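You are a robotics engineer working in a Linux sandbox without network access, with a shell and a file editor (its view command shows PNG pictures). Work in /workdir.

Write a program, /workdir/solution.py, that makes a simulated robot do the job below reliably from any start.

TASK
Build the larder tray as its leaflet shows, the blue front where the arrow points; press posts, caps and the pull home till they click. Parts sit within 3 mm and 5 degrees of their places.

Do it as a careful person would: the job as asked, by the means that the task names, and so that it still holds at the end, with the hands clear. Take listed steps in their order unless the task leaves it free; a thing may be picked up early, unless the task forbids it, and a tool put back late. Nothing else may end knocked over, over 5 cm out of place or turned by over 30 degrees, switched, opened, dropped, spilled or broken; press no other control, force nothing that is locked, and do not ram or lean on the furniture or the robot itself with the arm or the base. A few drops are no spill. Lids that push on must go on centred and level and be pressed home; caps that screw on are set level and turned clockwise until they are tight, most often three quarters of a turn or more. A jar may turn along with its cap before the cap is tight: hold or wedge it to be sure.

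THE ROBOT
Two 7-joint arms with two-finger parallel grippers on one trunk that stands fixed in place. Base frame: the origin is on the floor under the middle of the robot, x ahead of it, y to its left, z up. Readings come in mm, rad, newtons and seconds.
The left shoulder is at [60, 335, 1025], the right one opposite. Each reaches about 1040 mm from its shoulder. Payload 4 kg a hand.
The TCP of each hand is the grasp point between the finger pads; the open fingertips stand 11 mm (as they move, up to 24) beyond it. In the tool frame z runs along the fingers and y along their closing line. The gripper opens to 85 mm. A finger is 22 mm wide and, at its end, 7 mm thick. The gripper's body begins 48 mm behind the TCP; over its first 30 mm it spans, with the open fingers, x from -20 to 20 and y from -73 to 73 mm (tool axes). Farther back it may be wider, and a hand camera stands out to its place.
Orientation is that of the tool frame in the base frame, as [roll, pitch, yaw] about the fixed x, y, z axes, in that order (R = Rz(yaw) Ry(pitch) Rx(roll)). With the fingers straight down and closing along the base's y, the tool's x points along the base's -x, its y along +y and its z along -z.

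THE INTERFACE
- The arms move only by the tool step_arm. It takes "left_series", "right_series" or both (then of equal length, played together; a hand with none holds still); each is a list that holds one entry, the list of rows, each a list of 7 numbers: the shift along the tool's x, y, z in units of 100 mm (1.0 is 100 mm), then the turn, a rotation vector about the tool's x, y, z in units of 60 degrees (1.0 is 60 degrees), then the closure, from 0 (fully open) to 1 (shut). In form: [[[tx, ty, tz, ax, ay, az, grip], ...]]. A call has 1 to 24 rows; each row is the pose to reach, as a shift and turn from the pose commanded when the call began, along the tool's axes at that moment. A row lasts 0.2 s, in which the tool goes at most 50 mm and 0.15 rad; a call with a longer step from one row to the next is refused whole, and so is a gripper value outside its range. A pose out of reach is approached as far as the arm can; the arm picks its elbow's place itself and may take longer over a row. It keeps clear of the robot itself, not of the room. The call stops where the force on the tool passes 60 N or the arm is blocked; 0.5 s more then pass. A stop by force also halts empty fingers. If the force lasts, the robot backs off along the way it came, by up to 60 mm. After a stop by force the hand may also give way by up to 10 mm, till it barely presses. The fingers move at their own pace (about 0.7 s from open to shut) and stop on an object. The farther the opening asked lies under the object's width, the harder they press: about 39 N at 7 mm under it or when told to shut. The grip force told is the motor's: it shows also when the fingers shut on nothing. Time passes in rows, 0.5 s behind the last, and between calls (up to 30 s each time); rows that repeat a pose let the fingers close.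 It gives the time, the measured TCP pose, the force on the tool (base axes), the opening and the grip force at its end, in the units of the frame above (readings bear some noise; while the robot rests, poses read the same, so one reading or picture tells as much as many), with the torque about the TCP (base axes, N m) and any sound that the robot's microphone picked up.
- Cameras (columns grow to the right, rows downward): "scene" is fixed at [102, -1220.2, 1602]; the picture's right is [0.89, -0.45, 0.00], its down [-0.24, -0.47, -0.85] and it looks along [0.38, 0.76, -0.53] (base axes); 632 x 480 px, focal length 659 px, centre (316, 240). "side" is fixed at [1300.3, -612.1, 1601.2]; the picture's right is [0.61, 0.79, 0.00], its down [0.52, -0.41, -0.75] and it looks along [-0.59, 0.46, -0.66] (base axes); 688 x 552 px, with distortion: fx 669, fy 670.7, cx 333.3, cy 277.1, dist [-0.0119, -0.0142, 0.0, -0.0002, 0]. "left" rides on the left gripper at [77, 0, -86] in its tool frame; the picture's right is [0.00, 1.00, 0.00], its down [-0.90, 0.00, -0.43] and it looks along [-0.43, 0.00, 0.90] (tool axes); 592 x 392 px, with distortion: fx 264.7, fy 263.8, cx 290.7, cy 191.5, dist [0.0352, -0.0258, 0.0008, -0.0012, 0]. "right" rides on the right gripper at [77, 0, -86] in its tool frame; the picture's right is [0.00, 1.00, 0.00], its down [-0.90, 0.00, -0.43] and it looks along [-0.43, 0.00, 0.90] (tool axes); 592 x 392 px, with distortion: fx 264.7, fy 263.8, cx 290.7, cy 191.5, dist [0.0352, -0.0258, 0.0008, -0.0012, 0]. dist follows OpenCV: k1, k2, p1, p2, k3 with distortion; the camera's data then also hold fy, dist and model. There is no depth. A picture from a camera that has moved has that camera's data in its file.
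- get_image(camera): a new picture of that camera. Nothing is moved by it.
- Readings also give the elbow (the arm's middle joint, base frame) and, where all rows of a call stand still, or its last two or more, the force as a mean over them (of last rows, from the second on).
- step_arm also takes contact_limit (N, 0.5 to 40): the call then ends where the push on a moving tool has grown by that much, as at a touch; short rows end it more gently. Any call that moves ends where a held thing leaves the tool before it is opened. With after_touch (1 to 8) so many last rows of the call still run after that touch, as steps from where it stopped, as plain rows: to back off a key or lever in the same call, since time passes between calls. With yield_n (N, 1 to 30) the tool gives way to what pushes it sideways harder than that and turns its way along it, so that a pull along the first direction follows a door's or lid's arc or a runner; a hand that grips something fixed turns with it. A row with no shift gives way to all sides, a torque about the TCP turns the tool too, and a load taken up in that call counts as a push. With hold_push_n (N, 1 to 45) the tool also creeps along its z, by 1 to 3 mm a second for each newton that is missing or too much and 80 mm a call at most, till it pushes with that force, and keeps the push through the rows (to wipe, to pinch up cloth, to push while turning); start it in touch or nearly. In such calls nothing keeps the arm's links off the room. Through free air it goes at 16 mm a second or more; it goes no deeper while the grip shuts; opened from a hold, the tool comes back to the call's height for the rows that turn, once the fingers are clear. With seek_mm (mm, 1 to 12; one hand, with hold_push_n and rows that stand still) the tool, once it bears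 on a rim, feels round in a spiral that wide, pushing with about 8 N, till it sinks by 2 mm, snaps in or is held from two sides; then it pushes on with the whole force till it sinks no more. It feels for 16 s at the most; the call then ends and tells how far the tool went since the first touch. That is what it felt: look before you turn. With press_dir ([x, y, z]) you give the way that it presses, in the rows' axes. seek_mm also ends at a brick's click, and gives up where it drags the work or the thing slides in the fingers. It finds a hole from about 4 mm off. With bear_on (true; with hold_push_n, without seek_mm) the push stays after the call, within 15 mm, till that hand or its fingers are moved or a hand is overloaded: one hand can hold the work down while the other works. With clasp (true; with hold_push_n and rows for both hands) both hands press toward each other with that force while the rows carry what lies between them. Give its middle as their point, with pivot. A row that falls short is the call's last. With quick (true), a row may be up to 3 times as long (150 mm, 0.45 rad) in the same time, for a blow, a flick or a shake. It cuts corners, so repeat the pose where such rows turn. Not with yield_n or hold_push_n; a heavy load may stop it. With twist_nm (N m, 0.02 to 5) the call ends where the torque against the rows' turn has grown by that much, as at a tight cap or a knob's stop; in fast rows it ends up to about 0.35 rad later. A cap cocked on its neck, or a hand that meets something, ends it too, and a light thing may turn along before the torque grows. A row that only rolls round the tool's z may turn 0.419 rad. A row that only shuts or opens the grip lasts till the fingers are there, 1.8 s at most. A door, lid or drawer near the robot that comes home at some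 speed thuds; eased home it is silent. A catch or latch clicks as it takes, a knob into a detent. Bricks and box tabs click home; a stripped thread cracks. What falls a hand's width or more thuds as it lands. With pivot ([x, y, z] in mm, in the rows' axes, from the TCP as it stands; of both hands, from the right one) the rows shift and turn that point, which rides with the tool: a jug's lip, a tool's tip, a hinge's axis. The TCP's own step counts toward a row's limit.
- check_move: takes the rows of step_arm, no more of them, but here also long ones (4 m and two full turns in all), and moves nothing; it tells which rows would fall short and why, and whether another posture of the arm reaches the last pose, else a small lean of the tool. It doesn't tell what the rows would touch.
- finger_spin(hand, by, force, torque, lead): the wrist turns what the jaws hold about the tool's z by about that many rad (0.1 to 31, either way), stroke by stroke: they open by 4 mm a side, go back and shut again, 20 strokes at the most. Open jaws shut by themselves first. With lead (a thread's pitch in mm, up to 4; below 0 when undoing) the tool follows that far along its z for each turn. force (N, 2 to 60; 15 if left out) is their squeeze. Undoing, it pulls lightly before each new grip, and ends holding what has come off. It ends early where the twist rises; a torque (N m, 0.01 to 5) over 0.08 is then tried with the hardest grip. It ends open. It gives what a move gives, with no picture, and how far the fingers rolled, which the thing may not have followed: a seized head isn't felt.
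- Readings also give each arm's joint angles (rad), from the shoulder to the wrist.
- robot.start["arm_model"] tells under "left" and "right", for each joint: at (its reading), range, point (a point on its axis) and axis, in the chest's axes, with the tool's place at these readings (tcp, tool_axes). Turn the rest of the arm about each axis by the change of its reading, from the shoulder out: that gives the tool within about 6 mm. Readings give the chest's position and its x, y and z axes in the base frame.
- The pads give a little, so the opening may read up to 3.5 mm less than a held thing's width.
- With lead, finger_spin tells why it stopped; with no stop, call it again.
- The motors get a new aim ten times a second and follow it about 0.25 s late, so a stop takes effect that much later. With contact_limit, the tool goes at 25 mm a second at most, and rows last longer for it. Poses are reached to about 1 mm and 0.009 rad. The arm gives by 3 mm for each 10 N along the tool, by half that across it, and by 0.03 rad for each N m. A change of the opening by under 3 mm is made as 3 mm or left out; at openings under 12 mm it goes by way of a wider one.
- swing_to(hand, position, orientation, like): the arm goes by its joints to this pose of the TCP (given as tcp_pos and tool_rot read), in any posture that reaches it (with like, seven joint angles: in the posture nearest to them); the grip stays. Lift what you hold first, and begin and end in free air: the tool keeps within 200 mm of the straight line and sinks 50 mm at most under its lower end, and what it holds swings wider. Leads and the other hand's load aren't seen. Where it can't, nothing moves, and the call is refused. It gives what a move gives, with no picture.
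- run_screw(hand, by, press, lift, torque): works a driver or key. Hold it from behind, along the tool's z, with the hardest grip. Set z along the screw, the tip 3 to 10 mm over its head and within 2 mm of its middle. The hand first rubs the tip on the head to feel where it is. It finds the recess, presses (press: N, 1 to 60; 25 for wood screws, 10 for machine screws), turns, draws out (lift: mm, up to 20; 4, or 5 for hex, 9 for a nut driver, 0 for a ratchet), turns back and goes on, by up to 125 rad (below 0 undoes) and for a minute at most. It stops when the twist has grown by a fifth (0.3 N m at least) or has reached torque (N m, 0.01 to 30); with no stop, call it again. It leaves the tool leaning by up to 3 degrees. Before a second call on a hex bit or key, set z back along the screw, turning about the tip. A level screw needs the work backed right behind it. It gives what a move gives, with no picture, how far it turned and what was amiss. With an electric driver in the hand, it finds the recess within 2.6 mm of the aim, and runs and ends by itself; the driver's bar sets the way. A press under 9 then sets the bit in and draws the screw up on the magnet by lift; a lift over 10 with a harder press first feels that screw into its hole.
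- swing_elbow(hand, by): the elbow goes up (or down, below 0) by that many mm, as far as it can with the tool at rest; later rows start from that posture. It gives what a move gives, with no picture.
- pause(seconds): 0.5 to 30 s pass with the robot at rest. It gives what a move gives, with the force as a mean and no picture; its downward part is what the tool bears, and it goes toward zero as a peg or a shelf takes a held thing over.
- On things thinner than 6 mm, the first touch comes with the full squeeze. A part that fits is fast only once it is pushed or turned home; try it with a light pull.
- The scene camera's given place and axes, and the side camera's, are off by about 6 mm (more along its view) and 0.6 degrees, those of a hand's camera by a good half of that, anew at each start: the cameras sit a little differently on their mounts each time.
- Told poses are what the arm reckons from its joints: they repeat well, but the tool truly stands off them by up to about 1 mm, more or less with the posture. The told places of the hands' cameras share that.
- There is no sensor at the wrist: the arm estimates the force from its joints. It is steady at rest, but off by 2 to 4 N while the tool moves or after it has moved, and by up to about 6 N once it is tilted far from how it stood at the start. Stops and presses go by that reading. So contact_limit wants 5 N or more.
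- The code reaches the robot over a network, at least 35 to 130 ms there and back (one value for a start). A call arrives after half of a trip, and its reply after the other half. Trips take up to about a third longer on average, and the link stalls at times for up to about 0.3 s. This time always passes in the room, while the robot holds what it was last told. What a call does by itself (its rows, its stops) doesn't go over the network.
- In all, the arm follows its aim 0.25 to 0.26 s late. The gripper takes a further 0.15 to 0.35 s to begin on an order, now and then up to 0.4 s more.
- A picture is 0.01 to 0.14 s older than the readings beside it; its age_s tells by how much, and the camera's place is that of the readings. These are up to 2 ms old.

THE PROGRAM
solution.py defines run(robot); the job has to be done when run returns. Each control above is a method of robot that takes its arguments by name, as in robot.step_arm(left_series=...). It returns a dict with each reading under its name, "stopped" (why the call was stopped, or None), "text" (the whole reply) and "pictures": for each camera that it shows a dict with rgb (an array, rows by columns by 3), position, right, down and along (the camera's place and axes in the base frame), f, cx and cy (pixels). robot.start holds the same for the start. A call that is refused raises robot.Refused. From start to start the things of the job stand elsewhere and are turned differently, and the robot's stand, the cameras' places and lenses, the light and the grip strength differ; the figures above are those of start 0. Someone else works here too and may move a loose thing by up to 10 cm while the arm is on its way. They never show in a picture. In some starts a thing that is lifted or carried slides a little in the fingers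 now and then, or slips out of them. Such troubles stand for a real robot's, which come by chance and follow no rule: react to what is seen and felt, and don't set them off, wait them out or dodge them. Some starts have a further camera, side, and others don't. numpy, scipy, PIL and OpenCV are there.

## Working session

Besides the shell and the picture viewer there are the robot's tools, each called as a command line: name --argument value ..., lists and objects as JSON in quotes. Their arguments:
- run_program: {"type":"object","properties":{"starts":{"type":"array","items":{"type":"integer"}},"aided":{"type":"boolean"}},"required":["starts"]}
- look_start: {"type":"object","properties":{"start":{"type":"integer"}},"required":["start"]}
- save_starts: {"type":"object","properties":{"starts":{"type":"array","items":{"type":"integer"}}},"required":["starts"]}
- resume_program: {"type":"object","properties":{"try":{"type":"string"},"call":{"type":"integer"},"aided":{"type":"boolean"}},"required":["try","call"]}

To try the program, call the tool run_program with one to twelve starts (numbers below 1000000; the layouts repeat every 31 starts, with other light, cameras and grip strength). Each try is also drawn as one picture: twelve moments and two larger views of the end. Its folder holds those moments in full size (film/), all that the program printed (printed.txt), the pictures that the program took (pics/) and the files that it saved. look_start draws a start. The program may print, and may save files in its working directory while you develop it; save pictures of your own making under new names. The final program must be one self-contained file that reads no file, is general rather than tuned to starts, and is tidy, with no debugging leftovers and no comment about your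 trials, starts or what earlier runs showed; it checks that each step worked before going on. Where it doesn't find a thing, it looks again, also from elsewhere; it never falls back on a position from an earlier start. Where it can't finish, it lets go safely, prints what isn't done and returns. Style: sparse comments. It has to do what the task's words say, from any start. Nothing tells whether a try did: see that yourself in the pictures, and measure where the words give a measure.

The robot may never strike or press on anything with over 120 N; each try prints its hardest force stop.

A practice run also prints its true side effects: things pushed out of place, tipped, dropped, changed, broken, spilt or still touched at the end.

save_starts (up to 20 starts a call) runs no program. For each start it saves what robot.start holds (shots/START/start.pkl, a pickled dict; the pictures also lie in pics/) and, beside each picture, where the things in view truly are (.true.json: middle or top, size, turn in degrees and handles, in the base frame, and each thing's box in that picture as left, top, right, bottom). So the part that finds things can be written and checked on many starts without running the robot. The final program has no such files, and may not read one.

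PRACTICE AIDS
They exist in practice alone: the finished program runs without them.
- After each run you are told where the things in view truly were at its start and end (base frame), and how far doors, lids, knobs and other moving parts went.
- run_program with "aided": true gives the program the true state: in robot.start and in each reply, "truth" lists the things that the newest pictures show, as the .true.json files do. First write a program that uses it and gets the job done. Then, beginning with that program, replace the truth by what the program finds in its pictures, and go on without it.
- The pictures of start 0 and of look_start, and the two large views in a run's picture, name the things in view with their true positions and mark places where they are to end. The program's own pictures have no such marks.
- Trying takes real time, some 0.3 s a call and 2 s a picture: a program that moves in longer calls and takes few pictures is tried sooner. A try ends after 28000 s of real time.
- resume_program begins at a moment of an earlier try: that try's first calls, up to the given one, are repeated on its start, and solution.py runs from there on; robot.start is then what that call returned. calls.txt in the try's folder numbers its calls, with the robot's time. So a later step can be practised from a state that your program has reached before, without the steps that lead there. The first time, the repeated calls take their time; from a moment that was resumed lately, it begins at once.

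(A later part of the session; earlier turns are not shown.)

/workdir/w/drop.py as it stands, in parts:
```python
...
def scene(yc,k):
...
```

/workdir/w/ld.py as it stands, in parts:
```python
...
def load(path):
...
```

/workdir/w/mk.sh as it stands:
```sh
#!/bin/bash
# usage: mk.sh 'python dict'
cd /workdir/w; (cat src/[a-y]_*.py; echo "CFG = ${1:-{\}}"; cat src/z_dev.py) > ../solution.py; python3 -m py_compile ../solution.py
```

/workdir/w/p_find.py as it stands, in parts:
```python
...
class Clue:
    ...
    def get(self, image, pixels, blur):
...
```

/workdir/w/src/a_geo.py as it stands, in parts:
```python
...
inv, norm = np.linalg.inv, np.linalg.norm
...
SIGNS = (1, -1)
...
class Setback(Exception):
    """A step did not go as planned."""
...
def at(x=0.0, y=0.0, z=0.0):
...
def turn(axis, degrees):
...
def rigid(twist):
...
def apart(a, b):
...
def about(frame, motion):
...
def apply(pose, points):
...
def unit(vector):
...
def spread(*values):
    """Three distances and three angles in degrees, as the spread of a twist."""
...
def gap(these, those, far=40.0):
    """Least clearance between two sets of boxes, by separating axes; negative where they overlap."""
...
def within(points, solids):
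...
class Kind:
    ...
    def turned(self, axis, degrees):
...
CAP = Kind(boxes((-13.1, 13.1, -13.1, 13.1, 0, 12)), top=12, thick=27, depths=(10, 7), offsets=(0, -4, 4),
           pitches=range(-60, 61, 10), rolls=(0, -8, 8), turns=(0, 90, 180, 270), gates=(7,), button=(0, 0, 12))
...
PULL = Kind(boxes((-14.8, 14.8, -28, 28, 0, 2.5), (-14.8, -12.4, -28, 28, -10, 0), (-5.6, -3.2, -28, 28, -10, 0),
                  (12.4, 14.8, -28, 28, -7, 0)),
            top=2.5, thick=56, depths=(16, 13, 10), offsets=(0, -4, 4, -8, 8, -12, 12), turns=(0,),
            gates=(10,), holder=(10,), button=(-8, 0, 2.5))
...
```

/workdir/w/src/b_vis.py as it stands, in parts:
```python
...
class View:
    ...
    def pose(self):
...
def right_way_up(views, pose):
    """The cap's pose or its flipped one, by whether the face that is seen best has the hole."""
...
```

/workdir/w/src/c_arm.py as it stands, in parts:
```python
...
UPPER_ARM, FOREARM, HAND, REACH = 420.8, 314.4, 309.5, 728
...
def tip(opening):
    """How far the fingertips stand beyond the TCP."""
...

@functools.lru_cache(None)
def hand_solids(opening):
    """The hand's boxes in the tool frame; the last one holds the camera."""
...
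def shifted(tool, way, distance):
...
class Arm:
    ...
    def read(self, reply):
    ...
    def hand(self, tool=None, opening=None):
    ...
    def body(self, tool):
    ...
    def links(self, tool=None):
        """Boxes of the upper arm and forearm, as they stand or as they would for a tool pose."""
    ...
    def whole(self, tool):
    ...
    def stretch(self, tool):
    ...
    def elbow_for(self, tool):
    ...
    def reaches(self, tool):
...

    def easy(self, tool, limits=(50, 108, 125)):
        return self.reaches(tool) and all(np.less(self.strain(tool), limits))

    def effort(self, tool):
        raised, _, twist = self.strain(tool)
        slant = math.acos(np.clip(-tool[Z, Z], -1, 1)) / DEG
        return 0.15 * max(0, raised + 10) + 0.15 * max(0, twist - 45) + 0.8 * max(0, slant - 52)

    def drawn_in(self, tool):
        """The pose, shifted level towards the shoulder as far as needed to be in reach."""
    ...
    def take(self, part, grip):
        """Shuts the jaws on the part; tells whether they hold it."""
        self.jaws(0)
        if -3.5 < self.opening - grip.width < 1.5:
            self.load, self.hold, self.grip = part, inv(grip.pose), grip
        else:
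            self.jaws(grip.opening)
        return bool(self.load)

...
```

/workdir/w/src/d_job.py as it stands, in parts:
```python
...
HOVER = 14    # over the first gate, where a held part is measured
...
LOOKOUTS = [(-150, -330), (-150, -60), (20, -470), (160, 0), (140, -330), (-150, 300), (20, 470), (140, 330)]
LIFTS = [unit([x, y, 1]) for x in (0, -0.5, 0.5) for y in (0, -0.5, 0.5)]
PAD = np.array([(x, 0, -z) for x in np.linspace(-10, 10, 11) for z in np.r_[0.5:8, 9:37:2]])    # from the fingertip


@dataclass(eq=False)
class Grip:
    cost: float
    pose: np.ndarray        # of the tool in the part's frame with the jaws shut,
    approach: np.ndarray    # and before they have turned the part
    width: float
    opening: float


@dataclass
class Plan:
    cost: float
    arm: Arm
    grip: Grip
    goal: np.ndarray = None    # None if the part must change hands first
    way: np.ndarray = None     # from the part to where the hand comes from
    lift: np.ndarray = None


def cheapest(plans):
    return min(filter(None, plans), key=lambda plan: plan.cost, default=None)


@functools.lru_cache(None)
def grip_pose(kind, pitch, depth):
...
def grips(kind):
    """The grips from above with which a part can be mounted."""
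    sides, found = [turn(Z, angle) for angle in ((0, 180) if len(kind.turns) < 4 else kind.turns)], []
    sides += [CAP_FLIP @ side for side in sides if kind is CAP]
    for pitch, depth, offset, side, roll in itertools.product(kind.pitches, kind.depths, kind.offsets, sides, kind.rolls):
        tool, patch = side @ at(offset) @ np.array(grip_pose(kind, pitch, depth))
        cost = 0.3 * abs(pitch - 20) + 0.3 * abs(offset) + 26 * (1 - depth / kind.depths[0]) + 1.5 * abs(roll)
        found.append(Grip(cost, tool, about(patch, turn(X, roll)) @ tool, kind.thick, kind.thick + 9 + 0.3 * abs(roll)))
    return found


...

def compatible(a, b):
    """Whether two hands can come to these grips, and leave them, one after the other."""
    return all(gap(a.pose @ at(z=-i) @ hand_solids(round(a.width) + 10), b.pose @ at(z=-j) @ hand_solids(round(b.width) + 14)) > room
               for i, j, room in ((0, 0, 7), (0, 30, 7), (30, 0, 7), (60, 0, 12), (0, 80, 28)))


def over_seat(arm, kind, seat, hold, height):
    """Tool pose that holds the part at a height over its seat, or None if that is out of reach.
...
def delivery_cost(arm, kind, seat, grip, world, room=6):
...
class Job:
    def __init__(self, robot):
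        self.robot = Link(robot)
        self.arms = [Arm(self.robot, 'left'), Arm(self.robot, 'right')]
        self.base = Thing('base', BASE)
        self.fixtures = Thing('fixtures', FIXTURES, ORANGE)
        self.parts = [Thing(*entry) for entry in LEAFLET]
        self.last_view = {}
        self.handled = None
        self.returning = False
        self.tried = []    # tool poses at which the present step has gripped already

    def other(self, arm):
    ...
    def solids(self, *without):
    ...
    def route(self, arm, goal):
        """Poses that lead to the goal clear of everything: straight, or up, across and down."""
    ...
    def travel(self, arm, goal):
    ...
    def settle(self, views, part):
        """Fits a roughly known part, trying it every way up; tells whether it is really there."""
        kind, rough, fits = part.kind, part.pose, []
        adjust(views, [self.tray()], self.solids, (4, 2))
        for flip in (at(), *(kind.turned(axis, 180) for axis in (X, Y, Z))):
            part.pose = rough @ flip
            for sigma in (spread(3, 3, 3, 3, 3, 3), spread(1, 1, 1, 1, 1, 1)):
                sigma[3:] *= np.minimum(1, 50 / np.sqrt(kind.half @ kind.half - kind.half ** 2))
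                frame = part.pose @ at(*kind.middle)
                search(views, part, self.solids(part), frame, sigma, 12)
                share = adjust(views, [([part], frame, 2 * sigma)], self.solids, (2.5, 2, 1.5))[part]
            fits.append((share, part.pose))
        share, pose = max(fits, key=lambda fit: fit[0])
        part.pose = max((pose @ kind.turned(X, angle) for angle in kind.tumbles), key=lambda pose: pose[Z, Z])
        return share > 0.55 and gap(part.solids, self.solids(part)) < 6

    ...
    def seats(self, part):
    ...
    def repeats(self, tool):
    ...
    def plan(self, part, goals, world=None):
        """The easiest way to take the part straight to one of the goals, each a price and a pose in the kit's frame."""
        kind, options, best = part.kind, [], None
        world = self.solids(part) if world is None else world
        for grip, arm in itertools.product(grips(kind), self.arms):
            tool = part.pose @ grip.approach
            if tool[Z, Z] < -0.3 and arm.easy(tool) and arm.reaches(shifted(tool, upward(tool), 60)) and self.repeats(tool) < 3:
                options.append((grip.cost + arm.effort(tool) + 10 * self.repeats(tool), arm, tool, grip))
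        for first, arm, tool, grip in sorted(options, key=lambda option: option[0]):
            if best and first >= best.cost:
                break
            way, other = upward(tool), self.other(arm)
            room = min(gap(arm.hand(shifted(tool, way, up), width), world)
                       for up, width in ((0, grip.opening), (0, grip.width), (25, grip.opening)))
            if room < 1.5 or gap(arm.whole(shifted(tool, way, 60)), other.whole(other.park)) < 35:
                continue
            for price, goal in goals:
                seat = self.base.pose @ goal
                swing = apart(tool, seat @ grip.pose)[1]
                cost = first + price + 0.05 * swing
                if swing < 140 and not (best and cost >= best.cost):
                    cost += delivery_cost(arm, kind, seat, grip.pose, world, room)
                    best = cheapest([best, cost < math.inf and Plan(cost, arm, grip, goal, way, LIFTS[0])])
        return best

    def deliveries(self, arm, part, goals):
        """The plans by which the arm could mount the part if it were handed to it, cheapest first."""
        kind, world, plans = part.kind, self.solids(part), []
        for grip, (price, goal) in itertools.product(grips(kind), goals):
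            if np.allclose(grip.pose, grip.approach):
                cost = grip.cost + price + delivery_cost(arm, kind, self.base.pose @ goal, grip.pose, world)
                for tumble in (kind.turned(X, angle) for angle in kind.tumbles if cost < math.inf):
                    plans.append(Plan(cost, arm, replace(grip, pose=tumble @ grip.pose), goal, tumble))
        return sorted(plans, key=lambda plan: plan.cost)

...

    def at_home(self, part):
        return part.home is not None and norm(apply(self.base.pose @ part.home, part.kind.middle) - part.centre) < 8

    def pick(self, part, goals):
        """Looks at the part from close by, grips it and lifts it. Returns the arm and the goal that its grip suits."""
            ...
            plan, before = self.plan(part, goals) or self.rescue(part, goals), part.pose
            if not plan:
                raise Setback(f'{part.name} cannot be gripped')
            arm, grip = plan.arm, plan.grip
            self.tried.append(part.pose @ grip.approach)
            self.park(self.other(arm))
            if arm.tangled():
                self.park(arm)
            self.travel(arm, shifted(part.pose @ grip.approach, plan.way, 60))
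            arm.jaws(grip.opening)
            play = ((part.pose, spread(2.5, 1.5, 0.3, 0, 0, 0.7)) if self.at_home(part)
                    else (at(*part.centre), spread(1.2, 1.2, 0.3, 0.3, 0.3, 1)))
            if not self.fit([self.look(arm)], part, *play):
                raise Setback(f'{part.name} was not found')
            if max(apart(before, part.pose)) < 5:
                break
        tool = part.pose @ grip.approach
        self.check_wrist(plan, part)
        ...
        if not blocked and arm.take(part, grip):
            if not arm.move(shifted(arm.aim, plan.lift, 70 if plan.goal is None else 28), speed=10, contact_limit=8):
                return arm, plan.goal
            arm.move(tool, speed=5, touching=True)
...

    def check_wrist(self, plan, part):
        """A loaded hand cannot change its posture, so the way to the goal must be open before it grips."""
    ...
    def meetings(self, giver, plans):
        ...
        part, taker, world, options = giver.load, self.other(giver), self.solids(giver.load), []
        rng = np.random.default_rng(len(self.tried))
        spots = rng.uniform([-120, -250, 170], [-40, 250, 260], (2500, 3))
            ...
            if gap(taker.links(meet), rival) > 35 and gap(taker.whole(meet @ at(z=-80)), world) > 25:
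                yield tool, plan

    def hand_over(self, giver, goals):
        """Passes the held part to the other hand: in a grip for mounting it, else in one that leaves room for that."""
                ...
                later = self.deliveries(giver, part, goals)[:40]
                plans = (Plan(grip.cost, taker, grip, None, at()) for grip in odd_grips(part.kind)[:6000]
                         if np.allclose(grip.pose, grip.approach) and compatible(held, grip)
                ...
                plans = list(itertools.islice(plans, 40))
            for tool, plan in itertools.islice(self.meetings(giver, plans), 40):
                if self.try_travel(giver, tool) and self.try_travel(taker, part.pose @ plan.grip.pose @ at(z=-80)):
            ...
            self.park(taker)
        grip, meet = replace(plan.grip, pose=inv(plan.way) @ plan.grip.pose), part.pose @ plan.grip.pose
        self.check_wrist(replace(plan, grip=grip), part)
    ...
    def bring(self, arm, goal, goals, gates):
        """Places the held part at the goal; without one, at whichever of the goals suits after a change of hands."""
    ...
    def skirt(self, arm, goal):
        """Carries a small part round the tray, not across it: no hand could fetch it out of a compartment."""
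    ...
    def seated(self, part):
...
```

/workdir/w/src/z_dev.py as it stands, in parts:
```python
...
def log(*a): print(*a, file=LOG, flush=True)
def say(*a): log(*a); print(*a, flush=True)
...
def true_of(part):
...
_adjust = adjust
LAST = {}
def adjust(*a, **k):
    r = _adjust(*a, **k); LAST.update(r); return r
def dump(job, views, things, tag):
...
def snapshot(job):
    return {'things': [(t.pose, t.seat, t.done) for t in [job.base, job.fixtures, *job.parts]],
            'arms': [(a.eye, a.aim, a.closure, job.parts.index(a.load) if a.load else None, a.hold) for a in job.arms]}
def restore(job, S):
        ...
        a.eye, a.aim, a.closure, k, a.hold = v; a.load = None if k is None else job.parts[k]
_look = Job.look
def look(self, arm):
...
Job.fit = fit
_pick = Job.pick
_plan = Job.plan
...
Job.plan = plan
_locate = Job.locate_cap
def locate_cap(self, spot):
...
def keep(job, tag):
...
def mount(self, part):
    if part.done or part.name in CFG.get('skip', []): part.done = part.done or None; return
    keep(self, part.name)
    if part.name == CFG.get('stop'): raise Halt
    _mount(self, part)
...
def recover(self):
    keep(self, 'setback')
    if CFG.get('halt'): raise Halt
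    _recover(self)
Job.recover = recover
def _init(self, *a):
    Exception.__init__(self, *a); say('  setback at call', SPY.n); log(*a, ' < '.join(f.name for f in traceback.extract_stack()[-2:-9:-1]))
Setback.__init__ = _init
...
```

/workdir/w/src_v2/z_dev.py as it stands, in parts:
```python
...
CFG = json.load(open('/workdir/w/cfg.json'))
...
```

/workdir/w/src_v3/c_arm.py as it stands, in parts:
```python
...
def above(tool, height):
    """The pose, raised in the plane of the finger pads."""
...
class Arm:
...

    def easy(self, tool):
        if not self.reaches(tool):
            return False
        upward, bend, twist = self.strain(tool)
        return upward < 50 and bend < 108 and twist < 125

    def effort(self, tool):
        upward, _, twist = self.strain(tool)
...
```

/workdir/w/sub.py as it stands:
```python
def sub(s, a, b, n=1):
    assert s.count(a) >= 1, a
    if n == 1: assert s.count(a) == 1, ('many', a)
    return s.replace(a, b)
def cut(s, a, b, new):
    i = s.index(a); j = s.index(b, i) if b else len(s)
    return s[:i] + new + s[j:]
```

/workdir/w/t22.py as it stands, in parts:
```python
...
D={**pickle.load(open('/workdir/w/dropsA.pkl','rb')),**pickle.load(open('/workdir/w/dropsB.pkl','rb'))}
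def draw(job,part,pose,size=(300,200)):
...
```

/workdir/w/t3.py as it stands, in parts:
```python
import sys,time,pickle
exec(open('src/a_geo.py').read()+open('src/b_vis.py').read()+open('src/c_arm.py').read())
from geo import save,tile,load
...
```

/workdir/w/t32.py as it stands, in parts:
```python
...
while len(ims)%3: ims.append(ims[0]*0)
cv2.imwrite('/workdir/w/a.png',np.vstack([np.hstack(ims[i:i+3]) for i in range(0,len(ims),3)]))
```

```bash
cd /workdir/w/src; python3 - <<'EOF'
exec(open('../sub.py').read())
s = open('c_arm.py').read()
s = sub(s, "            self.load, self.hold, self.grip = part, inv(grip.pose), grip\n", "            self.load, self.hold, self.grip = part, inv(grip.pose), grip\n            part.pose = self.pose @ self.hold\n")
open('c_arm.py', 'w').write(s)
s = open('d_job.py').read()
s = sub(s, '''        return share > 0.55 and gap''', '''        if kind is CAP:
            part.pose = right_way_up(views, part.pose)
        return share > 0.55 and gap''')
open('d_job.py', 'w').write(s)
EOF
cd /workdir; cat > w/t33.py <<'EOF'
exec(open("/workdir/w/t22.py").read().rsplit("\nif __name__",1)[0])
LOGS=[]
def move(self,*poses,**k):
    self.aim=self.pose=poses[-1]; self.elbow=self.elbow_for(self.pose)
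    if self.load: self.load.pose=self.pose@self.hold
    return False
Arm.move=move; Arm.can_follow=lambda s,p: all(s.easy(q,(80,116,170)) or not s.reaches(q) for q in p); Arm.tangled=lambda s:False
def jaws(self,o): self.opening=o
Arm.jaws=jaws
_take=Arm.take
def take(self,part,grip):
    self.jaws=lambda o:None; self.opening=grip.width; r=_take(self,part,grip); del self.jaws
    LOGS.append(f'{self.name[0]}{grip.width:.0f}/c{grip.cost:.0f}'); return r
Arm.take=take
def home(self): self.move(self.park)
Arm.swing_home=home
Job.look=lambda s,a:None; Job.fit=lambda *a:True; Job.measure=lambda *a:None
def place(self,arm,goal,gates):
    k=arm.load.kind; self.travel(arm,over_seat(arm,k,self.base.pose@goal,arm.hold,k.gates[0]+HOVER))
Job.place=place
if __name__=='__main__':
  step=int(sys.argv[1])
  for k in [int(a) for a in sys.argv[2:]]:
    t=time.time(); out=[]
    for i,(yc,a,b) in list(enumerate(D[k]))[1::step]:
        job=scene(yc,k); part=job.parts[k]; part.pose=job.base.pose@b
        for a_ in job.arms: a_.joints=np.zeros(7)
        if part.home is not None and max(apart(part.home,b))<9 or job.seated(part): continue
        part.pose=at(z=max(0,-gap(part.solids,job.solids(part))))@part.pose
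        part.pose=max((part.pose@part.kind.turned(X,a) for a in part.kind.tumbles),key=lambda p:p[2,2]); LOGS.clear()
        try: job.bring(*job.pick(part,job.seats(part)),job.seats(part),part.kind.gates); out.append(f'{i}:'+'>'.join(LOGS))
        except Setback as e: out.append(f'{i}:'+'>'.join(LOGS)+f' FAIL({str(e)[-22:]})')
    print(part.name,round(time.time()-t),' '.join(out),flush=True)
EOF
export OMP_NUM_THREADS=1 OPENBLAS_NUM_THREADS=1; (timeout 550 python3 w/t33.py 6 0 4 5 7 > w/o1.txt 2>&1 & timeout 550 python3 w/t33.py 6 17 10 11 > w/o2.txt 2>&1; wait); cat w/o1.txt w/o2.txt
```

```text
post 1 23 1:r26/c2 7:r26/c9>l26/c0 13:l26/c4 19:r26/c9>l26/c0 25:l26/c0 31:r26/c9>l26/c0
long divider 40 7:l50/c24 FAIL(er cannot change hands) 19:l50/c17>r6/c9 25: FAIL(ider cannot be gripped) 31:l50/c19>r6/c15
cross divider 1 21 7:r50/c20>l6/c14 19:l50/c20>r6/c18 31:l50/c23>r6/c10
side pane 1 38 7:r6/c15 19:l6/c27>r6/c10 25:l58/c15>r6/c18 31:l6/c22
pull 20 1:r56/c5 7: FAIL(pull cannot be gripped) 13:r56/c8 19: FAIL(pull cannot be gripped) 25:r56/c19>l30/c11>r56/c14 31: FAIL(pull cannot be gripped)
front panel 17 7:l6/c44>r6/c4 19: FAIL(anel cannot be gripped) 31: FAIL(e way for the left arm)
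rail 1 2 7:r12/c2 19:r12/c6 31:l12/c8
```

```bash
cd /workdir; export OMP_NUM_THREADS=1 OPENBLAS_NUM_THREADS=1; (timeout 570 python3 w/t33.py 1 4 9 10 0 3 > w/o1.txt 2>&1 & timeout 570 python3 w/t33.py 1 5 7 8 11 > w/o2.txt 2>&1; wait); cat w/o1.txt w/o2.txt
```

```text
long divider 121 3:l6/c133 FAIL(er cannot change hands) 4:l50/c16>r6/c13 5:l50/c16>r6/c15 6:l50/c19>r6/c7 7:l50/c24 FAIL(er cannot change hands) 8:r50/c24>l6/c10 9:r50/c24>l6/c12 10:r50/c24>l6/c10 11:r50/c24>l6/c12 15: FAIL(ider cannot be gripped) 16:l50/c22>r6/c9 17:l50/c16>r6/c15 18:l50/c15>r6/c9 19:l50/c17>r6/c9 20:l50/c41>r6/c0 21:r50/c36>l6/c3 22:r50/c36>l6/c7 23:r50/c53>l6/c3 25: FAIL(ider cannot be gripped) 26: FAIL(ider cannot be gripped) 27:l50/c18>r6/c14 28:l50/c22>r6/c9 29:l50/c15>r6/c14 30:l50/c15>r6/c9 31:l50/c19>r6/c15 32:l50/c33>r6/c4 33:l50/c17>r6/c9 34:l50/c34>r6/c2 35:l50/c17>r6/c9
back panel 50 4:r6/c54>l6/c18 5: FAIL(anel cannot be gripped) 6: FAIL( way for the right arm) 7: FAIL( way for the right arm) 8:l6/c19>r6/c4 9:r6/c44>l6/c17 16:r6/c15>l6/c4 17:r6/c46>l6/c8 18:l6/c41>r6/c0 19: FAIL( way for the right arm) 20:r6/c4 21:r6/c8 22:r6/c0 27:l6/c41>r6/c2 28:r6/c27>l6/c0 29: FAIL(anel cannot be gripped) 30:r6/c51>l6/c8 31:l6/c45>r6/c0 32:l6/c0 33:r6/c0
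front panel 56 3:r6/c24>l6/c6 4: FAIL(anel cannot be gripped) 5:l6/c40>r6/c0 6:r6/c0 7:l6/c44>r6/c4 8:l6/c41>r6/c8 9:l6/c3 10: FAIL(anel cannot be gripped) 16:r6/c62>l6/c6 17:l6/c33>r6/c4 18: FAIL(anel cannot be gripped) 19: FAIL(anel cannot be gripped) 20:r6/c28>l6/c6 21:l6/c3 22:r6/c2 26:r6/c49>l6/c4 27:r6/c45>l6/c2 28:r6/c44>l6/c4 29:l6/c37>r6/c8 30: FAIL(anel cannot be gripped) 31: FAIL(e way for the left arm) 32:l6/c28>r6/c10 33:l6/c3 34: FAIL(e way for the left arm)
post 1 50 1:r26/c2 2:r26/c2 3:r26/c8>l26/c3 4:r26/c8>l26/c3 5:r26/c8>l26/c4 6:r26/c8>l26/c0 7:r26/c9>l26/c0 8:r26/c9>l26/c0 9:r26/c9>l26/c0 10:r26/c8>l26/c8 11:r26/c16>l26/c3 12:l26/c4 13:l26/c4 14:l26/c10>r26/c6 15:l26/c2 16:r26/c8>l26/c4 17:r26/c9>l26/c0 18:r26/c9>l26/c0 19:r26/c9>l26/c0 20:r26/c9>l26/c0 21:r26/c9>l26/c0 22: FAIL(st 1 cannot be gripped) 23:r26/c10>l26/c9 24:l26/c0 25:l26/c0 26:l26/c0 27:r26/c8>l26/c0 28:r26/c8>l26/c0 29:r26/c9>l26/c6 30:r26/c9>l26/c6 31:r26/c9>l26/c0 32:r26/c9>l26/c0 33:r26/c17>l26/c3 34: FAIL(st 1 cannot be gripped) 35:l26/c0
post 4 49 1:r26/c0 2:r26/c0 3:r26/c0 4:r26/c7>l26/c4 5:r26/c7>l26/c4 6:r26/c7>l26/c4 7:r26/c7>l26/c4 8:r26/c11>l26/c4 9:l26/c11>r26/c3 FAIL(ft arm cannot withdraw) 10:r26/c11>l26/c6 11:l26/c10>r26/c3 12:r26/c0 13:r26/c0 14:r26/c0 15:r26/c0 16:r26/c7>l26/c3 17:r26/c8>l26/c0 18:l26/c10>r26/c2 19:l26/c10>r26/c2 20:l26/c7>r26/c2 21:l26/c10>r26/c2 22:r26/c8>l26/c0 23:r26/c8>l26/c0 24:r26/c0 25:r26/c0 26:r26/c0 27:r26/c7>l26/c2 28:l26/c11>r26/c0 FAIL(ft arm cannot withdraw) 29:l26/c10>r26/c2 FAIL(ft arm cannot withdraw) 30:l26/c10>r26/c2 FAIL(ft arm cannot withdraw) 31:r26/c9 32:l26/c7>r26/c2 33:l26/c7>r26/c3 34:l26/c14>r26/c3 FAIL(ft arm cannot withdraw) 35:r26/c8>l26/c0
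cross divider 1 60 5: FAIL( way for the right arm) 6:r6/c10 7:r50/c20>l6/c14 8:r6/c27 9:r6/c9 10:r6/c9 11:r6/c9 17:r6/c13>l6/c20 18:r50/c31>l6/c15 19:l50/c20>r6/c18 20:r6/c20>l6/c9 21:l6/c9 22:l6/c9 23:l6/c9 27:l6/c79>r6/c10 28: FAIL(er 1 cannot be gripped) 29:r6/c34>l6/c15 30:r50/c38>l6/c9 31:l50/c23>r6/c10 32:r6/c20>l6/c9 33:l6/c9 34:l6/c9 35:l6/c9
side pane 1 298 4:l58/c28>r6/c4 5:l58/c24>r6/c7 6:r6/c6 7:r6/c15 8:l6/c8>r6/c5 9:l58/c32>r6/c5 15:l58/c15>r6/c18 16:l58/c22>r6/c18 17:l58/c18>r6/c18 18:r6/c5>l6/c17 19:l6/c27>r6/c10 20:r6/c30 21:l58/c28>r6/c18 22:l6/c9 25:l58/c15>r6/c18 26:l6/c44>r6/c26 27:l58/c15>r6/c18 28: FAIL(e way for the left arm) 29:l58/c21>r6/c18 30:l58/c15>r6/c18 31:l6/c22 32:l58/c36>r6/c18 33:l58/c22>r6/c18 34:r6/c21>l6/c9 35:r58/c17>l6/c11
side pane 2 101 3:r58/c17>l6/c7 4:l58/c18>r6/c7 5:l58/c22>r6/c7 6:l58/c26>r6/c0 7:l58/c18>r6/c7 8:l6/c14 9:l58/c18>r6/c7 10:l6/c6 11:r6/c0 15:l58/c16>r6/c9 16:l58/c16>r6/c9 17:l58/c16>r6/c9 18:r6/c7 19:r6/c12 20:l6/c13 21:l58/c16>r6/c9 22:r58/c18>l6/c8 25:l58/c16>r6/c9 26:l6/c11 27:l58/c16>r6/c9 28:l58/c16>r6/c9 29:l58/c19>r6/c7 30:l58/c17>r6/c9 31:l6/c10 32:l6/c16 33:l58/c16>r6/c9 34:l6/c8 35:r58/c28>l6/c10
rail 1 39 4:r12/c18 5:r12/c19 6:r12/c12 7:r12/c2 8:r12/c15 9: FAIL(il 1 cannot be gripped) 10:r12/c15 11:r12/c3 16:r12/c12 17:r12/c38 18:r12/c6 19:r12/c6 20:r12/c14 21:r12/c18 22:r12/c13 23:r12/c8 28: FAIL( way for the right arm) 29:r12/c35>l12/c4 30:l12/c4 31:l12/c8 32:r12/c14>l12/c8 33:l12/c29 34:l12/c18 35:r12/c45>l12/c4
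```

```bash
cd /workdir; cat > w/t34.py <<'EOF'
exec(open("/workdir/w/t22.py").read().rsplit("\nif __name__",1)[0])
ims=[]
for a in sys.argv[1:]:
    k,i=map(int,a.split(':')); yc,_,b=D[k][i]; job=scene(yc,k); part=job.parts[k]
    im=draw(job,part,b); cv2.putText(im,f'{part.name} {i} {apply(b,part.kind.middle).round()} {yc}',(2,12),0,0.4,(0,0,0)); ims.append(im)
while len(ims)%5: ims.append(ims[0]*0+255)
cv2.imwrite('/workdir/w/a.png',np.vstack([np.hstack(ims[i:i+5]) for i in range(0,len(ims),5)]))
EOF
python3 w/t34.py 4:3 4:15 4:25 4:26 9:5 9:29 10:4 10:10 10:18 10:19 10:30 0:22 0:34 5:28 11:9 9:6 9:7 9:19 10:31 10:34
```

```text
(no output)
```

View /workdir/w/a.png

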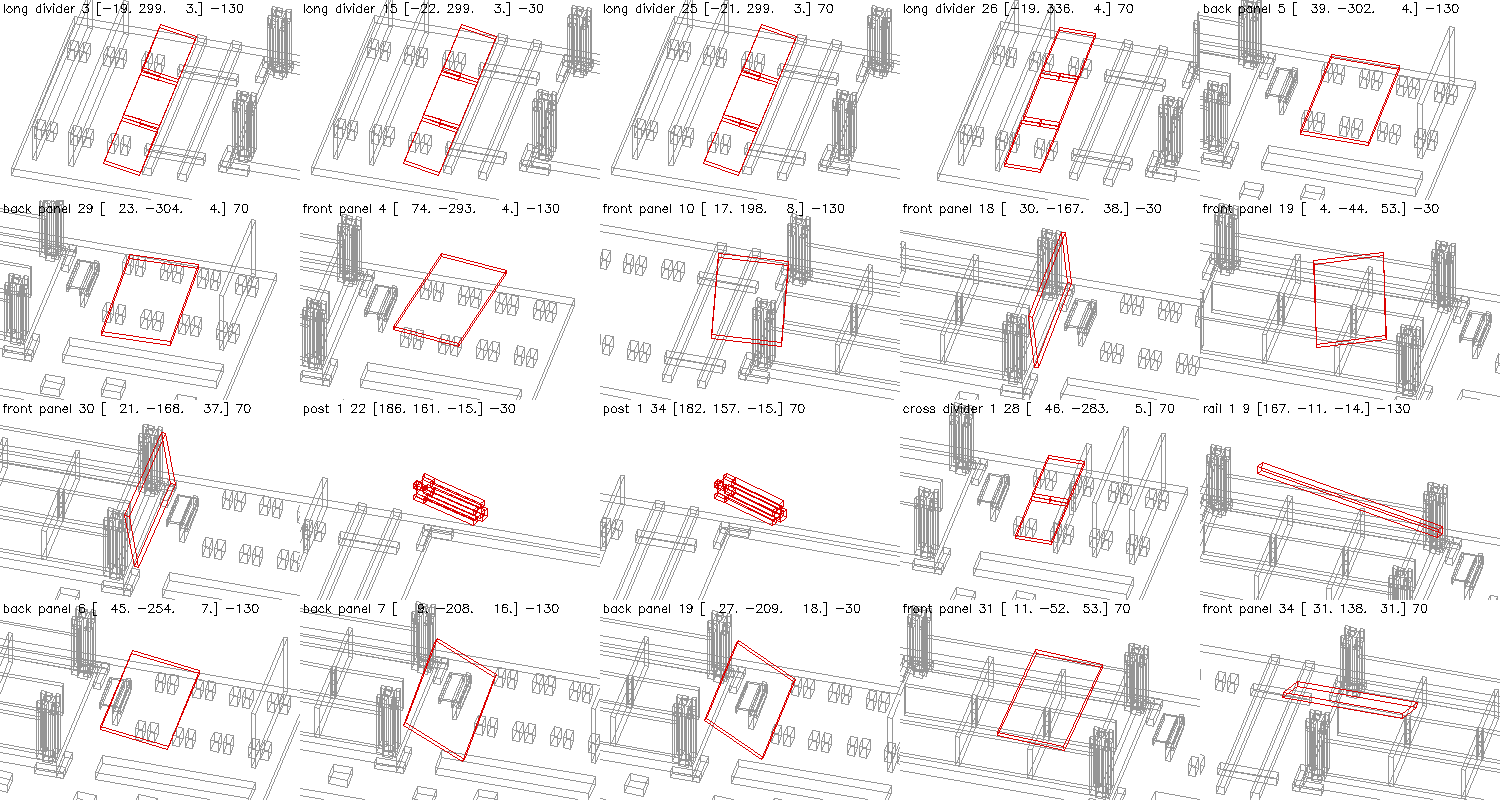

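```bash
cd /workdir/w/src; python3 - <<'EOF'
exec(open('../sub.py').read())
s = open('d_job.py').read()
s = sub(s, "LIFTS = [unit([x, y, 1]) for x in (0, -0.5, 0.5) for y in (0, -0.5, 0.5)]\n", "")
s = cut(s, "@dataclass(eq=False)\nclass Grip:", "def cheapest", '''@dataclass(eq=False)
class Grip:
    cost: float
    pose: np.ndarray     # of the tool in the part's frame
    patch: np.ndarray    # middle of the contact
    roll: float          # of the hand against the part, till the jaws have turned it
    width: float
    opening: float

    def __post_init__(self):
        self.approach = about(self.patch, turn(X, self.roll)) @ self.pose


@dataclass
class Plan:
    cost: float
    arm: Arm
    grip: Grip
    goal: np.ndarray = None    # None if the part must change hands first
    way: np.ndarray = None     # from the part to where the hand comes from
    lift: np.ndarray = None


''')
s = sub(s, "Grip(cost, tool, about(patch, turn(X, roll)) @ tool, kind.thick,", "Grip(cost, tool, patch, roll, kind.thick,")
s = cut(s, "@functools.lru_cache(None)\ndef odd_grips", "def compatible", '''def odd_grip(kind, numbers):
    """A grip from any side, or None. Numbers in [-1, 1] choose its axis, side, place, direction, roll and play."""
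    axes = np.nonzero(kind.half < 31)[0]
    axis = axes[int((numbers[0] + 1) / 2.001 * len(axes))]
    point = kind.middle + numbers[2:5] * (kind.half + 1) * (np.arange(3) != axis)
    tips = at(*point) @ (turn(Z, 90), at(), turn(X, 90))[axis] @ turn(Z, 180 * (numbers[1] > 0)) @ turn(Y, 200 * numbers[5])
    width, roll = 2 * kind.half[axis], 65 * numbers[6] * abs(numbers[6])
    touch = np.all([within(apply(tips @ at(y=sign * (width / 2 - 1)), PAD), kind.solids) for sign in SIGNS], 0)
    areas = touch * np.where(PAD[:, Z] > -8, 2, 4)
    if areas.sum() < 60:
        return None
    patch = tips @ at(*np.average(PAD, 0, areas))
    lever = norm(patch[:3, 3] - kind.middle)
    cost = (2000 + 25 * lever) / areas.sum() + 0.1 * lever + abs(roll) * (0.5 if width < 7 else 1.2)
    grip = Grip(cost, tips @ at(z=-tip(width)), patch, roll, width, round(width + 10 + 4 * numbers[7] + 0.2 * abs(roll)))
    hands = np.concatenate([grip.approach @ hand_solids(grip.opening), grip.pose @ hand_solids(round(width) + 4)])
    return grip if grip.opening <= 85 and gap(hands, kind.solids, 2) > 1.5 else None


def upright(kind, grip):
    """The grip on a part that looks alike several ways up, told so that it comes from above."""
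    return replace(grip, pose=min((kind.turned(X, angle) @ grip.pose for angle in kind.tumbles), key=lambda pose: pose[Z, Z]))


''')
s = sub(s, "for i, j, room in ((0, 0, 7), (0, 30, 7), (30, 0, 7), (60, 0, 12), (0, 80, 28)))", "for i, j, room in ((0, 0, 7), (0, 30, 7), (30, 0, 7), (90, 0, 30), (0, 80, 30)))")
s = sub(s, "Plan(cost, arm, grip, goal, way, LIFTS[0])", "Plan(cost, arm, grip, goal, way, np.array([0, 0, 1]))")
s = cut(s, "            if np.allclose(grip.pose, grip.approach):\n                cost = grip.cost + price", "    def at_home", '''            cost = math.inf if grip.roll else grip.cost + price + delivery_cost(arm, kind, self.base.pose @ goal, grip.pose, world)
            if cost < math.inf:
                plans += [Plan(cost, arm, replace(grip, pose=kind.turned(X, angle) @ grip.pose), goal) for angle in kind.tumbles]
        return sorted(plans, key=lambda plan: plan.cost)

    def rescue(self, part, goals):
        """Searches for a way to lift a part from wherever it has fallen, best so that the other hand can take it over."""
        world, elite = self.solids(part), []
        takers = {arm: self.deliveries(self.other(arm), part, goals)[:300:7] for arm in self.arms}

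        def rate(numbers, bar):
            grip, arm = odd_grip(part.kind, numbers), self.arms[int(numbers[8] > 0)]
            if not grip or grip.cost > bar or (part.pose @ grip.approach)[Z, Z] > -0.15:
                return None
            tool = part.pose @ grip.approach
            way, lift, back = -tool[:3, Z], unit([*0.6 * numbers[9:] ** 3, 1]), tool @ at(z=-60)
            strain = sum(arm.excess(pose, (75, 112, 140)) for pose in (tool, back, shifted(tool, lift, 40)))
            cost = grip.cost + arm.effort(tool) + 30 * (1 - lift[Z]) + 40 * self.repeats(tool) + 3 * strain
            if cost > bar:
                return None
            poses = [shifted(tool, way, mm) for mm in (0, 15, 35, 60)] + [at(z=mm) @ back for mm in (20, 50)]
            hands = [arm.hand(pose, grip.opening) for pose in poses]
            hands += [arm.hand(shifted(tool, lift, mm), grip.width + 2) for mm in (0, 12, 30, 55)]
            room = min(gap(np.concatenate(hands), world, 4), gap(arm.links(back), world, 17) - 13)
            graze = gap(np.concatenate([shifted(part.solids, lift, mm) for mm in (6, 14, 25, 40, 60)]), world, 0)
            sound = room > 0.6 and not strain
            cost += 3 * (4 - room) + 12 * max(0, 1.5 - room) - 4 * graze + 30 * (not sound)
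            if cost < bar:
                cost += next((0.3 * plan.cost for plan in takers[arm] if compatible(grip, plan.grip)), 40)
            return cost, numbers, sound and Plan(cost, arm, grip, None, way, lift)

        samples = self.rng.uniform(-1, 1, (12000, 11))
        for size in np.geomspace(0.25, 0.03, 10):
            for numbers in samples:
                rating = rate(numbers, elite[-1][0] if len(elite) == 40 else math.inf)
                elite = sorted(elite + [rating] * bool(rating), key=lambda rating: rating[0])[:40]
            parents = np.array([numbers for _, numbers, _ in elite])[self.rng.integers(len(elite), size=600)]
            samples = np.clip(parents + self.rng.normal(size=parents.shape) * size * (self.rng.random(parents.shape) < 0.5), -1, 1)
        return cheapest(plan for _, _, plan in elite)

''')
s = sub(s, '''            if not arm.move(shifted(arm.aim, plan.lift, 70 if plan.goal is None else 28), speed=10, contact_limit=8):
''', '''            lifts = [arm.drawn_in(shifted(arm.aim, plan.lift, mm)) for mm in range(28, 30 if at_home else 160, 20)]
            free = next((k for k, pose in enumerate(lifts) if gap(arm.body(pose), self.solids(part)) > 12), len(lifts))
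            if not arm.move(*lifts[:free + 1], speed=10, contact_limit=8):
''')
s = sub(s, "        tool = part.pose @ grip.approach\n        self.check_wrist(plan, part)", "        tool, at_home = part.pose @ grip.approach, self.at_home(part)\n        self.check_wrist(plan, part)")
s = cut(s, "        rng = np.random.default_rng(len(self.tried))", "    def hand_over", '''        spots = self.rng.uniform([-120, -250, 170], [-40, 250, 260], (2500, 3))
        middles = self.base.pose @ rigid(np.c_[spots, Rotation.random(len(spots), self.rng).as_rotvec()])
        for tool in middles @ inv(giver.hold @ at(*part.kind.middle)):
            if giver.easy(tool) and giver.easy(tool @ at(z=-90)) and gap(giver.whole(tool), world) > 25:
                first = giver.effort(tool) + np.dot(apart(giver.aim, tool), (0.03, 0.15))
                for plan in plans:
                    meet = tool @ giver.hold @ plan.grip.pose
                    if taker.easy(meet) and taker.easy(meet @ at(z=-80)):
                        options.append((first + plan.cost + taker.effort(meet) + 40 * self.repeats(meet), tool, meet, plan))
        for _, tool, meet, plan in sorted(options, key=lambda option: option[0]):
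            giving, taking = (np.concatenate([part for pose in poses for part in (arm.hand(pose), arm.links(pose))])
                              for arm, poses in ((giver, (tool, tool @ at(z=-90))), (taker, (meet, meet @ at(z=-80)))))
            if min(gap(giving[16:18], taking), gap(taking[16:18], giving), gap(giving, world), gap(taking, world)) > 25:
                yield tool, plan

''')
s = cut(s, "            giving, taking = (", "                yield tool, plan", '''            before, after = taker.whole(meet @ at(z=-80)), giver.whole(tool @ at(z=-90))
            if min(gap(before, giver.links(tool)), gap(after, taker.links(meet)), gap(before, world),
                   gap(taker.links(meet), giver.whole(tool)), gap(giver.links(tool @ at(z=-90)), taker.whole(meet))) > 35:
''')
s = cut(s, "                plans = (Plan(grip.cost, taker, grip, None, at())", "            for tool, plan in itertools.islice", '''                odd = filter(None, (odd_grip(part.kind, numbers * (np.arange(8) != 6)) for numbers in self.rng.uniform(-1, 1, (5000, 8))))
                plans = (Plan(grip.cost, taker, grip) for grip in sorted(odd, key=lambda grip: grip.cost)
                         if compatible(held, grip) and any(compatible(grip, plan.grip) for plan in later))
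                plans = list(itertools.islice(plans, 40))
''')
s = sub(s, "replace(plan.grip, pose=inv(plan.way) @ plan.grip.pose), part.pose", "upright(part.kind, plan.grip), part.pose")
s = sub(s, "        self.returning = False\n        self.tried", "        self.returning = False\n        self.rng = np.random.default_rng(0)\n        self.tried")
open('d_job.py', 'w').write(s)
s = open('c_arm.py').read()
s = cut(s, "    def easy(self, tool, limits", "    def effort", '''    def easy(self, tool):
        return self.reaches(tool) and not self.excess(tool, (50, 108, 125))

    def excess(self, tool, limits):
        return max(0, norm(self.stretch(tool)) - REACH) + np.maximum(0, np.subtract(self.strain(tool), limits)).sum()

''')
s = sub(s, "self.opening - grip.width < 1.5:", "self.opening - grip.width < 1.5 + 0.4 * abs(grip.roll):")
open('c_arm.py', 'w').write(s)
EOF
cd /workdir; python3 - <<'EOF'
s=open('w/t33.py').read()
s=s.replace("Arm.can_follow=lambda s,p: all(s.easy(q,(80,116,170)) or not s.reaches(q) for q in p)","Arm.can_follow=lambda s,p: all(s.excess(q,(85,118,175))<1 for q in p)")
s=s.replace("  step=int(sys.argv[1])\n  for k in [int(a) for a in sys.argv[2:]]:\n","  for arg in sys.argv[1:]:\n    k,*only=map(int,arg.split(':'))\n").replace("list(enumerate(D[k]))[1::step]:","[o for o in enumerate(D[k]) if o[0] in only or not only]:").replace("c{grip.cost:.0f}","c{grip.cost:.0f}/r{grip.roll:.0f}")
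open('w/t33.py','w').write(s)
EOF
export OMP_NUM_THREADS=1 OPENBLAS_NUM_THREADS=1; (timeout 570 python3 w/t33.py 4:3:7:15:25:26 9:5:6:7:19:29 0:22:34 3:9:28:29 > w/o1.txt 2>&1 & timeout 570 python3 w/t33.py 10:4:10:18:19:30:31:34 5:5:28 7:28 11:9:28 > w/o2.txt 2>&1; wait); cat w/o1.txt w/o2.txt
```

```text
long divider 83 3:r6/c52/r36>l6/c3/r0 7:l50/c21/r-0>r6/c11/r0 15:l6/c50/r40>r6/c6/r0 25:l6/c57/r48>r6/c6/r0 26:l6/c62/r-46>r6/c6/r0
back panel 36 5:r6/c55/r58>l6/c30/r0 6:l6/c30/r32>r6/c4/r0 7: FAIL( way for the right arm) 19: FAIL( way for the right arm) 29:r6/c50/r54>l6/c8/r0
post 1 31 22:r26/c29/r-12>l26/c6/r0 34:l26/c32/r-16>r26/c12/r0
post 4 51 9:l26/c10/r0>r26/c0/r0 28:r26/c7/r0>l26/c0/r0 29:l26/c10/r0>r26/c2/r0
front panel 79 4:r6/c48/r-45>l6/c0/r0 10:l6/c44/r-43>r6/c3/r0 18:r6/c56/r60>l6/c6/r0 19:l6/c53/r56>r6/c9/r0 30:r6/c66/r59>l6/c4/r0 31:l6/c34/r44>r6/c16/r0 34: FAIL(e way for the left arm)
cross divider 1 27 5: FAIL( way for the right arm) 28:l6/c47/r44>r6/c14/r0
side pane 1 6 28: FAIL(e way for the left arm)
rail 1 32 9: FAIL(il 1 cannot be gripped) 28:l12/c24/r0>r12/c12/r0>l12/c10/r0
```

```bash
cd /workdir; cat > w/t35.py <<'EOF'
exec(open("/workdir/w/t33.py").read().rsplit("\nif __name__",1)[0])
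for a in sys.argv[1:]:
    k,i=map(int,a.split(':')); yc,_,b=D[k][i]; job=scene(yc,k); part=job.parts[k]; part.pose=job.base.pose@b
    part.pose=at(z=max(0,-gap(part.solids,job.solids(part))))@part.pose
    part.pose=max((part.pose@part.kind.turned(X,a) for a in part.kind.tumbles),key=lambda p:p[2,2])
    P=job.plan(part,job.seats(part)); arm=P.arm; tool=part.pose@P.grip.approach; back=shifted(tool,P.way,60); W=job.solids()
    o=job.other(arm); R=np.concatenate([o.hand(),o.links()])
    print(a,arm.name,round(P.cost),'dir',tool[:3,2],'way',P.way,'strain',np.round(arm.strain(tool)),'gap85',[round(gap(arm.hand(at(z=h)@back,85),W)) for h in(0,15,30,60)],'links',gap(arm.links(back),W),gap(arm.whole(back),R),job.route(arm,back) is not None)
EOF
python3 w/t35.py 9:7 9:19 10:34 5:5 7:28
```

```text
9:7 right 44 dir [ 0.22 -0.82 -0.53] way [0.11 0.82 0.56] strain [-33.  84.  16.] gap85 [-2, 12, 27, 40] links 40.0 40.0 False
9:19 right 40 dir [ 0.43 -0.75 -0.51] way [0.02 0.82 0.57] strain [-28.  78.  18.] gap85 [-3, 12, 20, 40] links 40.0 40.0 False
10:34 left 52 dir [ 0.72 -0.56 -0.42] way [-0.86  0.01  0.51] strain [ 27.  56. 115.] gap85 [-1, -1, 0, 6] links 40.0 40.0 FalseTraceback (most recent call last):
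  File "/workdir/w/t35.py", line 6, in <module>
    P=job.plan(part,job.seats(part)); arm=P.arm; tool=part.pose@P.grip.approach; back=shifted(tool,P.way,60); W=job.solids()
                                          ^^^^^
AttributeError: 'NoneType' object has no attribute 'arm'
```

```bash
cd /workdir/w/src; python3 - <<'EOF'
exec(open('../sub.py').read())
s = open('d_job.py').read()
s = sub(s, '''            self.travel(arm, shifted(part.pose @ grip.approach, plan.way, 60))
            arm.jaws(grip.opening)
''', '''            arm.jaws(grip.opening)
            self.travel(arm, shifted(part.pose @ grip.approach, plan.way, 60))
''')
open('d_job.py', 'w').write(s)
s = open('z_dev.py').read()
s = cut(s, "_pick = Job.pick", "_locate = Job.locate_cap", '''def planner(name):
    f = getattr(Job, name)
    def plan(self, part, *a):
        t = time.time(); P = f(self, part, *a); out = say if name == 'rescue' else log
        if P:
            g = P.grip; tool = part.pose @ g.approach
            out(f'  {name} {part.name}: {P.arm.name} cost {P.cost:.0f}/{g.cost:.0f} w {g.width:.0f}/{g.opening:.0f} roll {g.roll:.0f} dir {tool[:3, 2]} patch {(g.patch[:3, 3] - part.kind.middle).round()} strain {np.array(P.arm.strain(tool)).round()} ({time.time() - t:.0f}s)')
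        else: out(f'  {name} {part.name}: none')
        return P
    setattr(Job, name, plan)
planner('plan'); planner('rescue')
_settle = Job.settle
def settle(self, views, part):
    rough = part.pose; SH.clear(); ok = _settle(self, views, part); B = inv(self.base.pose); U = spread(1, 1, 1, 1, 1, 1)
    r = sum(c.rate((part.pose @ at(*part.kind.middle))[None], .5) for c in CL[-len(views):]).ravel()
    say(f'  settle[{SPY.n}] {part.name} {ok} shares {np.array(SH[2::2])} odds {r[0] / r[2]:.2f} at {apply(B, part.centre).round()} up {part.pose[Z, :3]} gap {gap(part.solids, self.solids(part)):.1f} moved {norm(part.centre - apply(rough, part.kind.middle)):.0f} {true_of(part)}')
    dump(self, views, [part], 'settle'); pickle.dump((self.parts.index(part), part.pose, ok), open(f'f{SPY.n:04d}.pkl', 'wb'))
    return ok
Job.settle = settle
CL = []
_guess = guess_part
def guess_part(clues, *a):
    CL[:] = clues; pose = _guess(clues, *a); r = sum(c.rate((pose @ at(*clues[0].kind.middle))[None], .5) for c in clues).ravel()
    log(f'  guess[{SPY.n}] {apply(inv(a[0]) @ pose, clues[0].kind.middle).round()} {r.round()}'); return pose
_hand_over = Job.hand_over
def hand_over(self, giver, goals):
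    keep(self, 'hand-over'); taker, goal = _hand_over(self, giver, goals); g = taker.grip
    say(f'  handed[{SPY.n}] to {taker.name} w {g.width:.0f} cost {g.cost:.0f} goal {goal is not None}'); return taker, goal
Job.hand_over = hand_over
_place = Job.place
def place(self, arm, goal, gates):
    part = arm.load; drops = CFG.get('drop', {}).get(part.name)
    if drops and len(gates) == len(part.kind.gates) and norm(goal[:2, 3] - part.seat[:2, 3]) < 1:
        share = drops.pop(0); end = over_seat(arm, part.kind, self.base.pose @ goal, arm.hold, gates[0] + HOVER)
        if part.kind in (CAP, PULL) and share > 0:
            way = []; self.try_travel = lambda a, g: way.append(g); self.skirt(arm, end); del self.try_travel
            start = arm.aim; poses = []
            for g in way + [end]: poses += self.route(arm, g) or []; arm.aim = poses[-1]
            arm.aim = start
        else: poses = self.route(arm, end)
        n = max(1, round(abs(share) * len(poses)))
        if n > 1: arm.move(*poses[:n - 1], speed=48, rest=0)
        arm.closure = float(np.clip(1 - (arm.opening + 25) / 85, 0, 1)); arm.load = None
        rows = poses[n - 1:n + 2]; arm.move(*rows, speed=48, rest=2); part.pose = arm.pose @ arm.hold
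        raise Setback(f'{part.name} dropped on purpose at {n}/{len(poses)}')
    _place(self, arm, goal, gates)
Job.place = place
''')
s = sub(s, "    r = _adjust(*a, **k); LAST.update(r); return r", "    r = _adjust(*a, **k); LAST.update(r); SH.append(round(list(r.values())[-1], 2)); return r")
s = sub(s, "LAST = {}\n", "LAST = {}; SH = []\n")
s = sub(s, "a.hold) for a in job.arms]}", "a.hold) for a in job.arms], 'grips': [a.grip and (a.grip.cost, a.grip.pose, a.grip.patch, a.grip.roll, a.grip.width, a.grip.opening) for a in job.arms], 'handled': job.handled and job.parts.index(job.handled)}")
s = sub(s, "_look = Job.look", "    for a, g in zip(job.arms, S.get('grips', [None] * 2)): a.grip = g and Grip(*g)\n_look = Job.look")
s = sub(s, '''    keep(self, part.name)
''', '''    if CFG.pop('recover', 0): self.handled = part; raise Setback('resumed after a setback')
    keep(self, part.name)
''')
s = sub(s, '''    if CFG.get('halt'): raise Halt
''', '''    if CFG.get('halt') and not any(w in WHY[0] for w in ('purpose', 'resumed', 'slipped')):
        CFG['halt'] -= 1
        if not CFG['halt']: raise Halt
''')
s = sub(s, "    Exception.__init__(self, *a); say('  setback at call', SPY.n);", "    Exception.__init__(self, *a); WHY[0] = a[0]; log('  setback at call', SPY.n);")
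s = sub(s, "def _init(self", "WHY = ['']\ndef _init(self")
open('z_dev.py', 'w').write(s)
EOF
cd /workdir; export OMP_NUM_THREADS=1 OPENBLAS_NUM_THREADS=1; (timeout 200 python3 w/t33.py 9:7:19 10:34 > w/o1.txt 2>&1 & timeout 200 python3 w/t33.py 5:5 7:28 > w/o2.txt 2>&1; wait); cat w/o1.txt w/o2.txt; w/mk.sh '{"state":"/workdir/runs/027_start1007/s0289.pkl","recover":1,"halt":2,"stop":"side pane 1","drop":{"cross divider 2":[0.3]}}'
```

```text
back panel 2 7:r6/c28/r2 19:r6/c24/r2
front panel 2 34: FAIL(e way for the left arm)
cross divider 1 14 5:r6/c12/r-7>l6/c18/r0
side pane 1 6 28:l6/c7/r0
```

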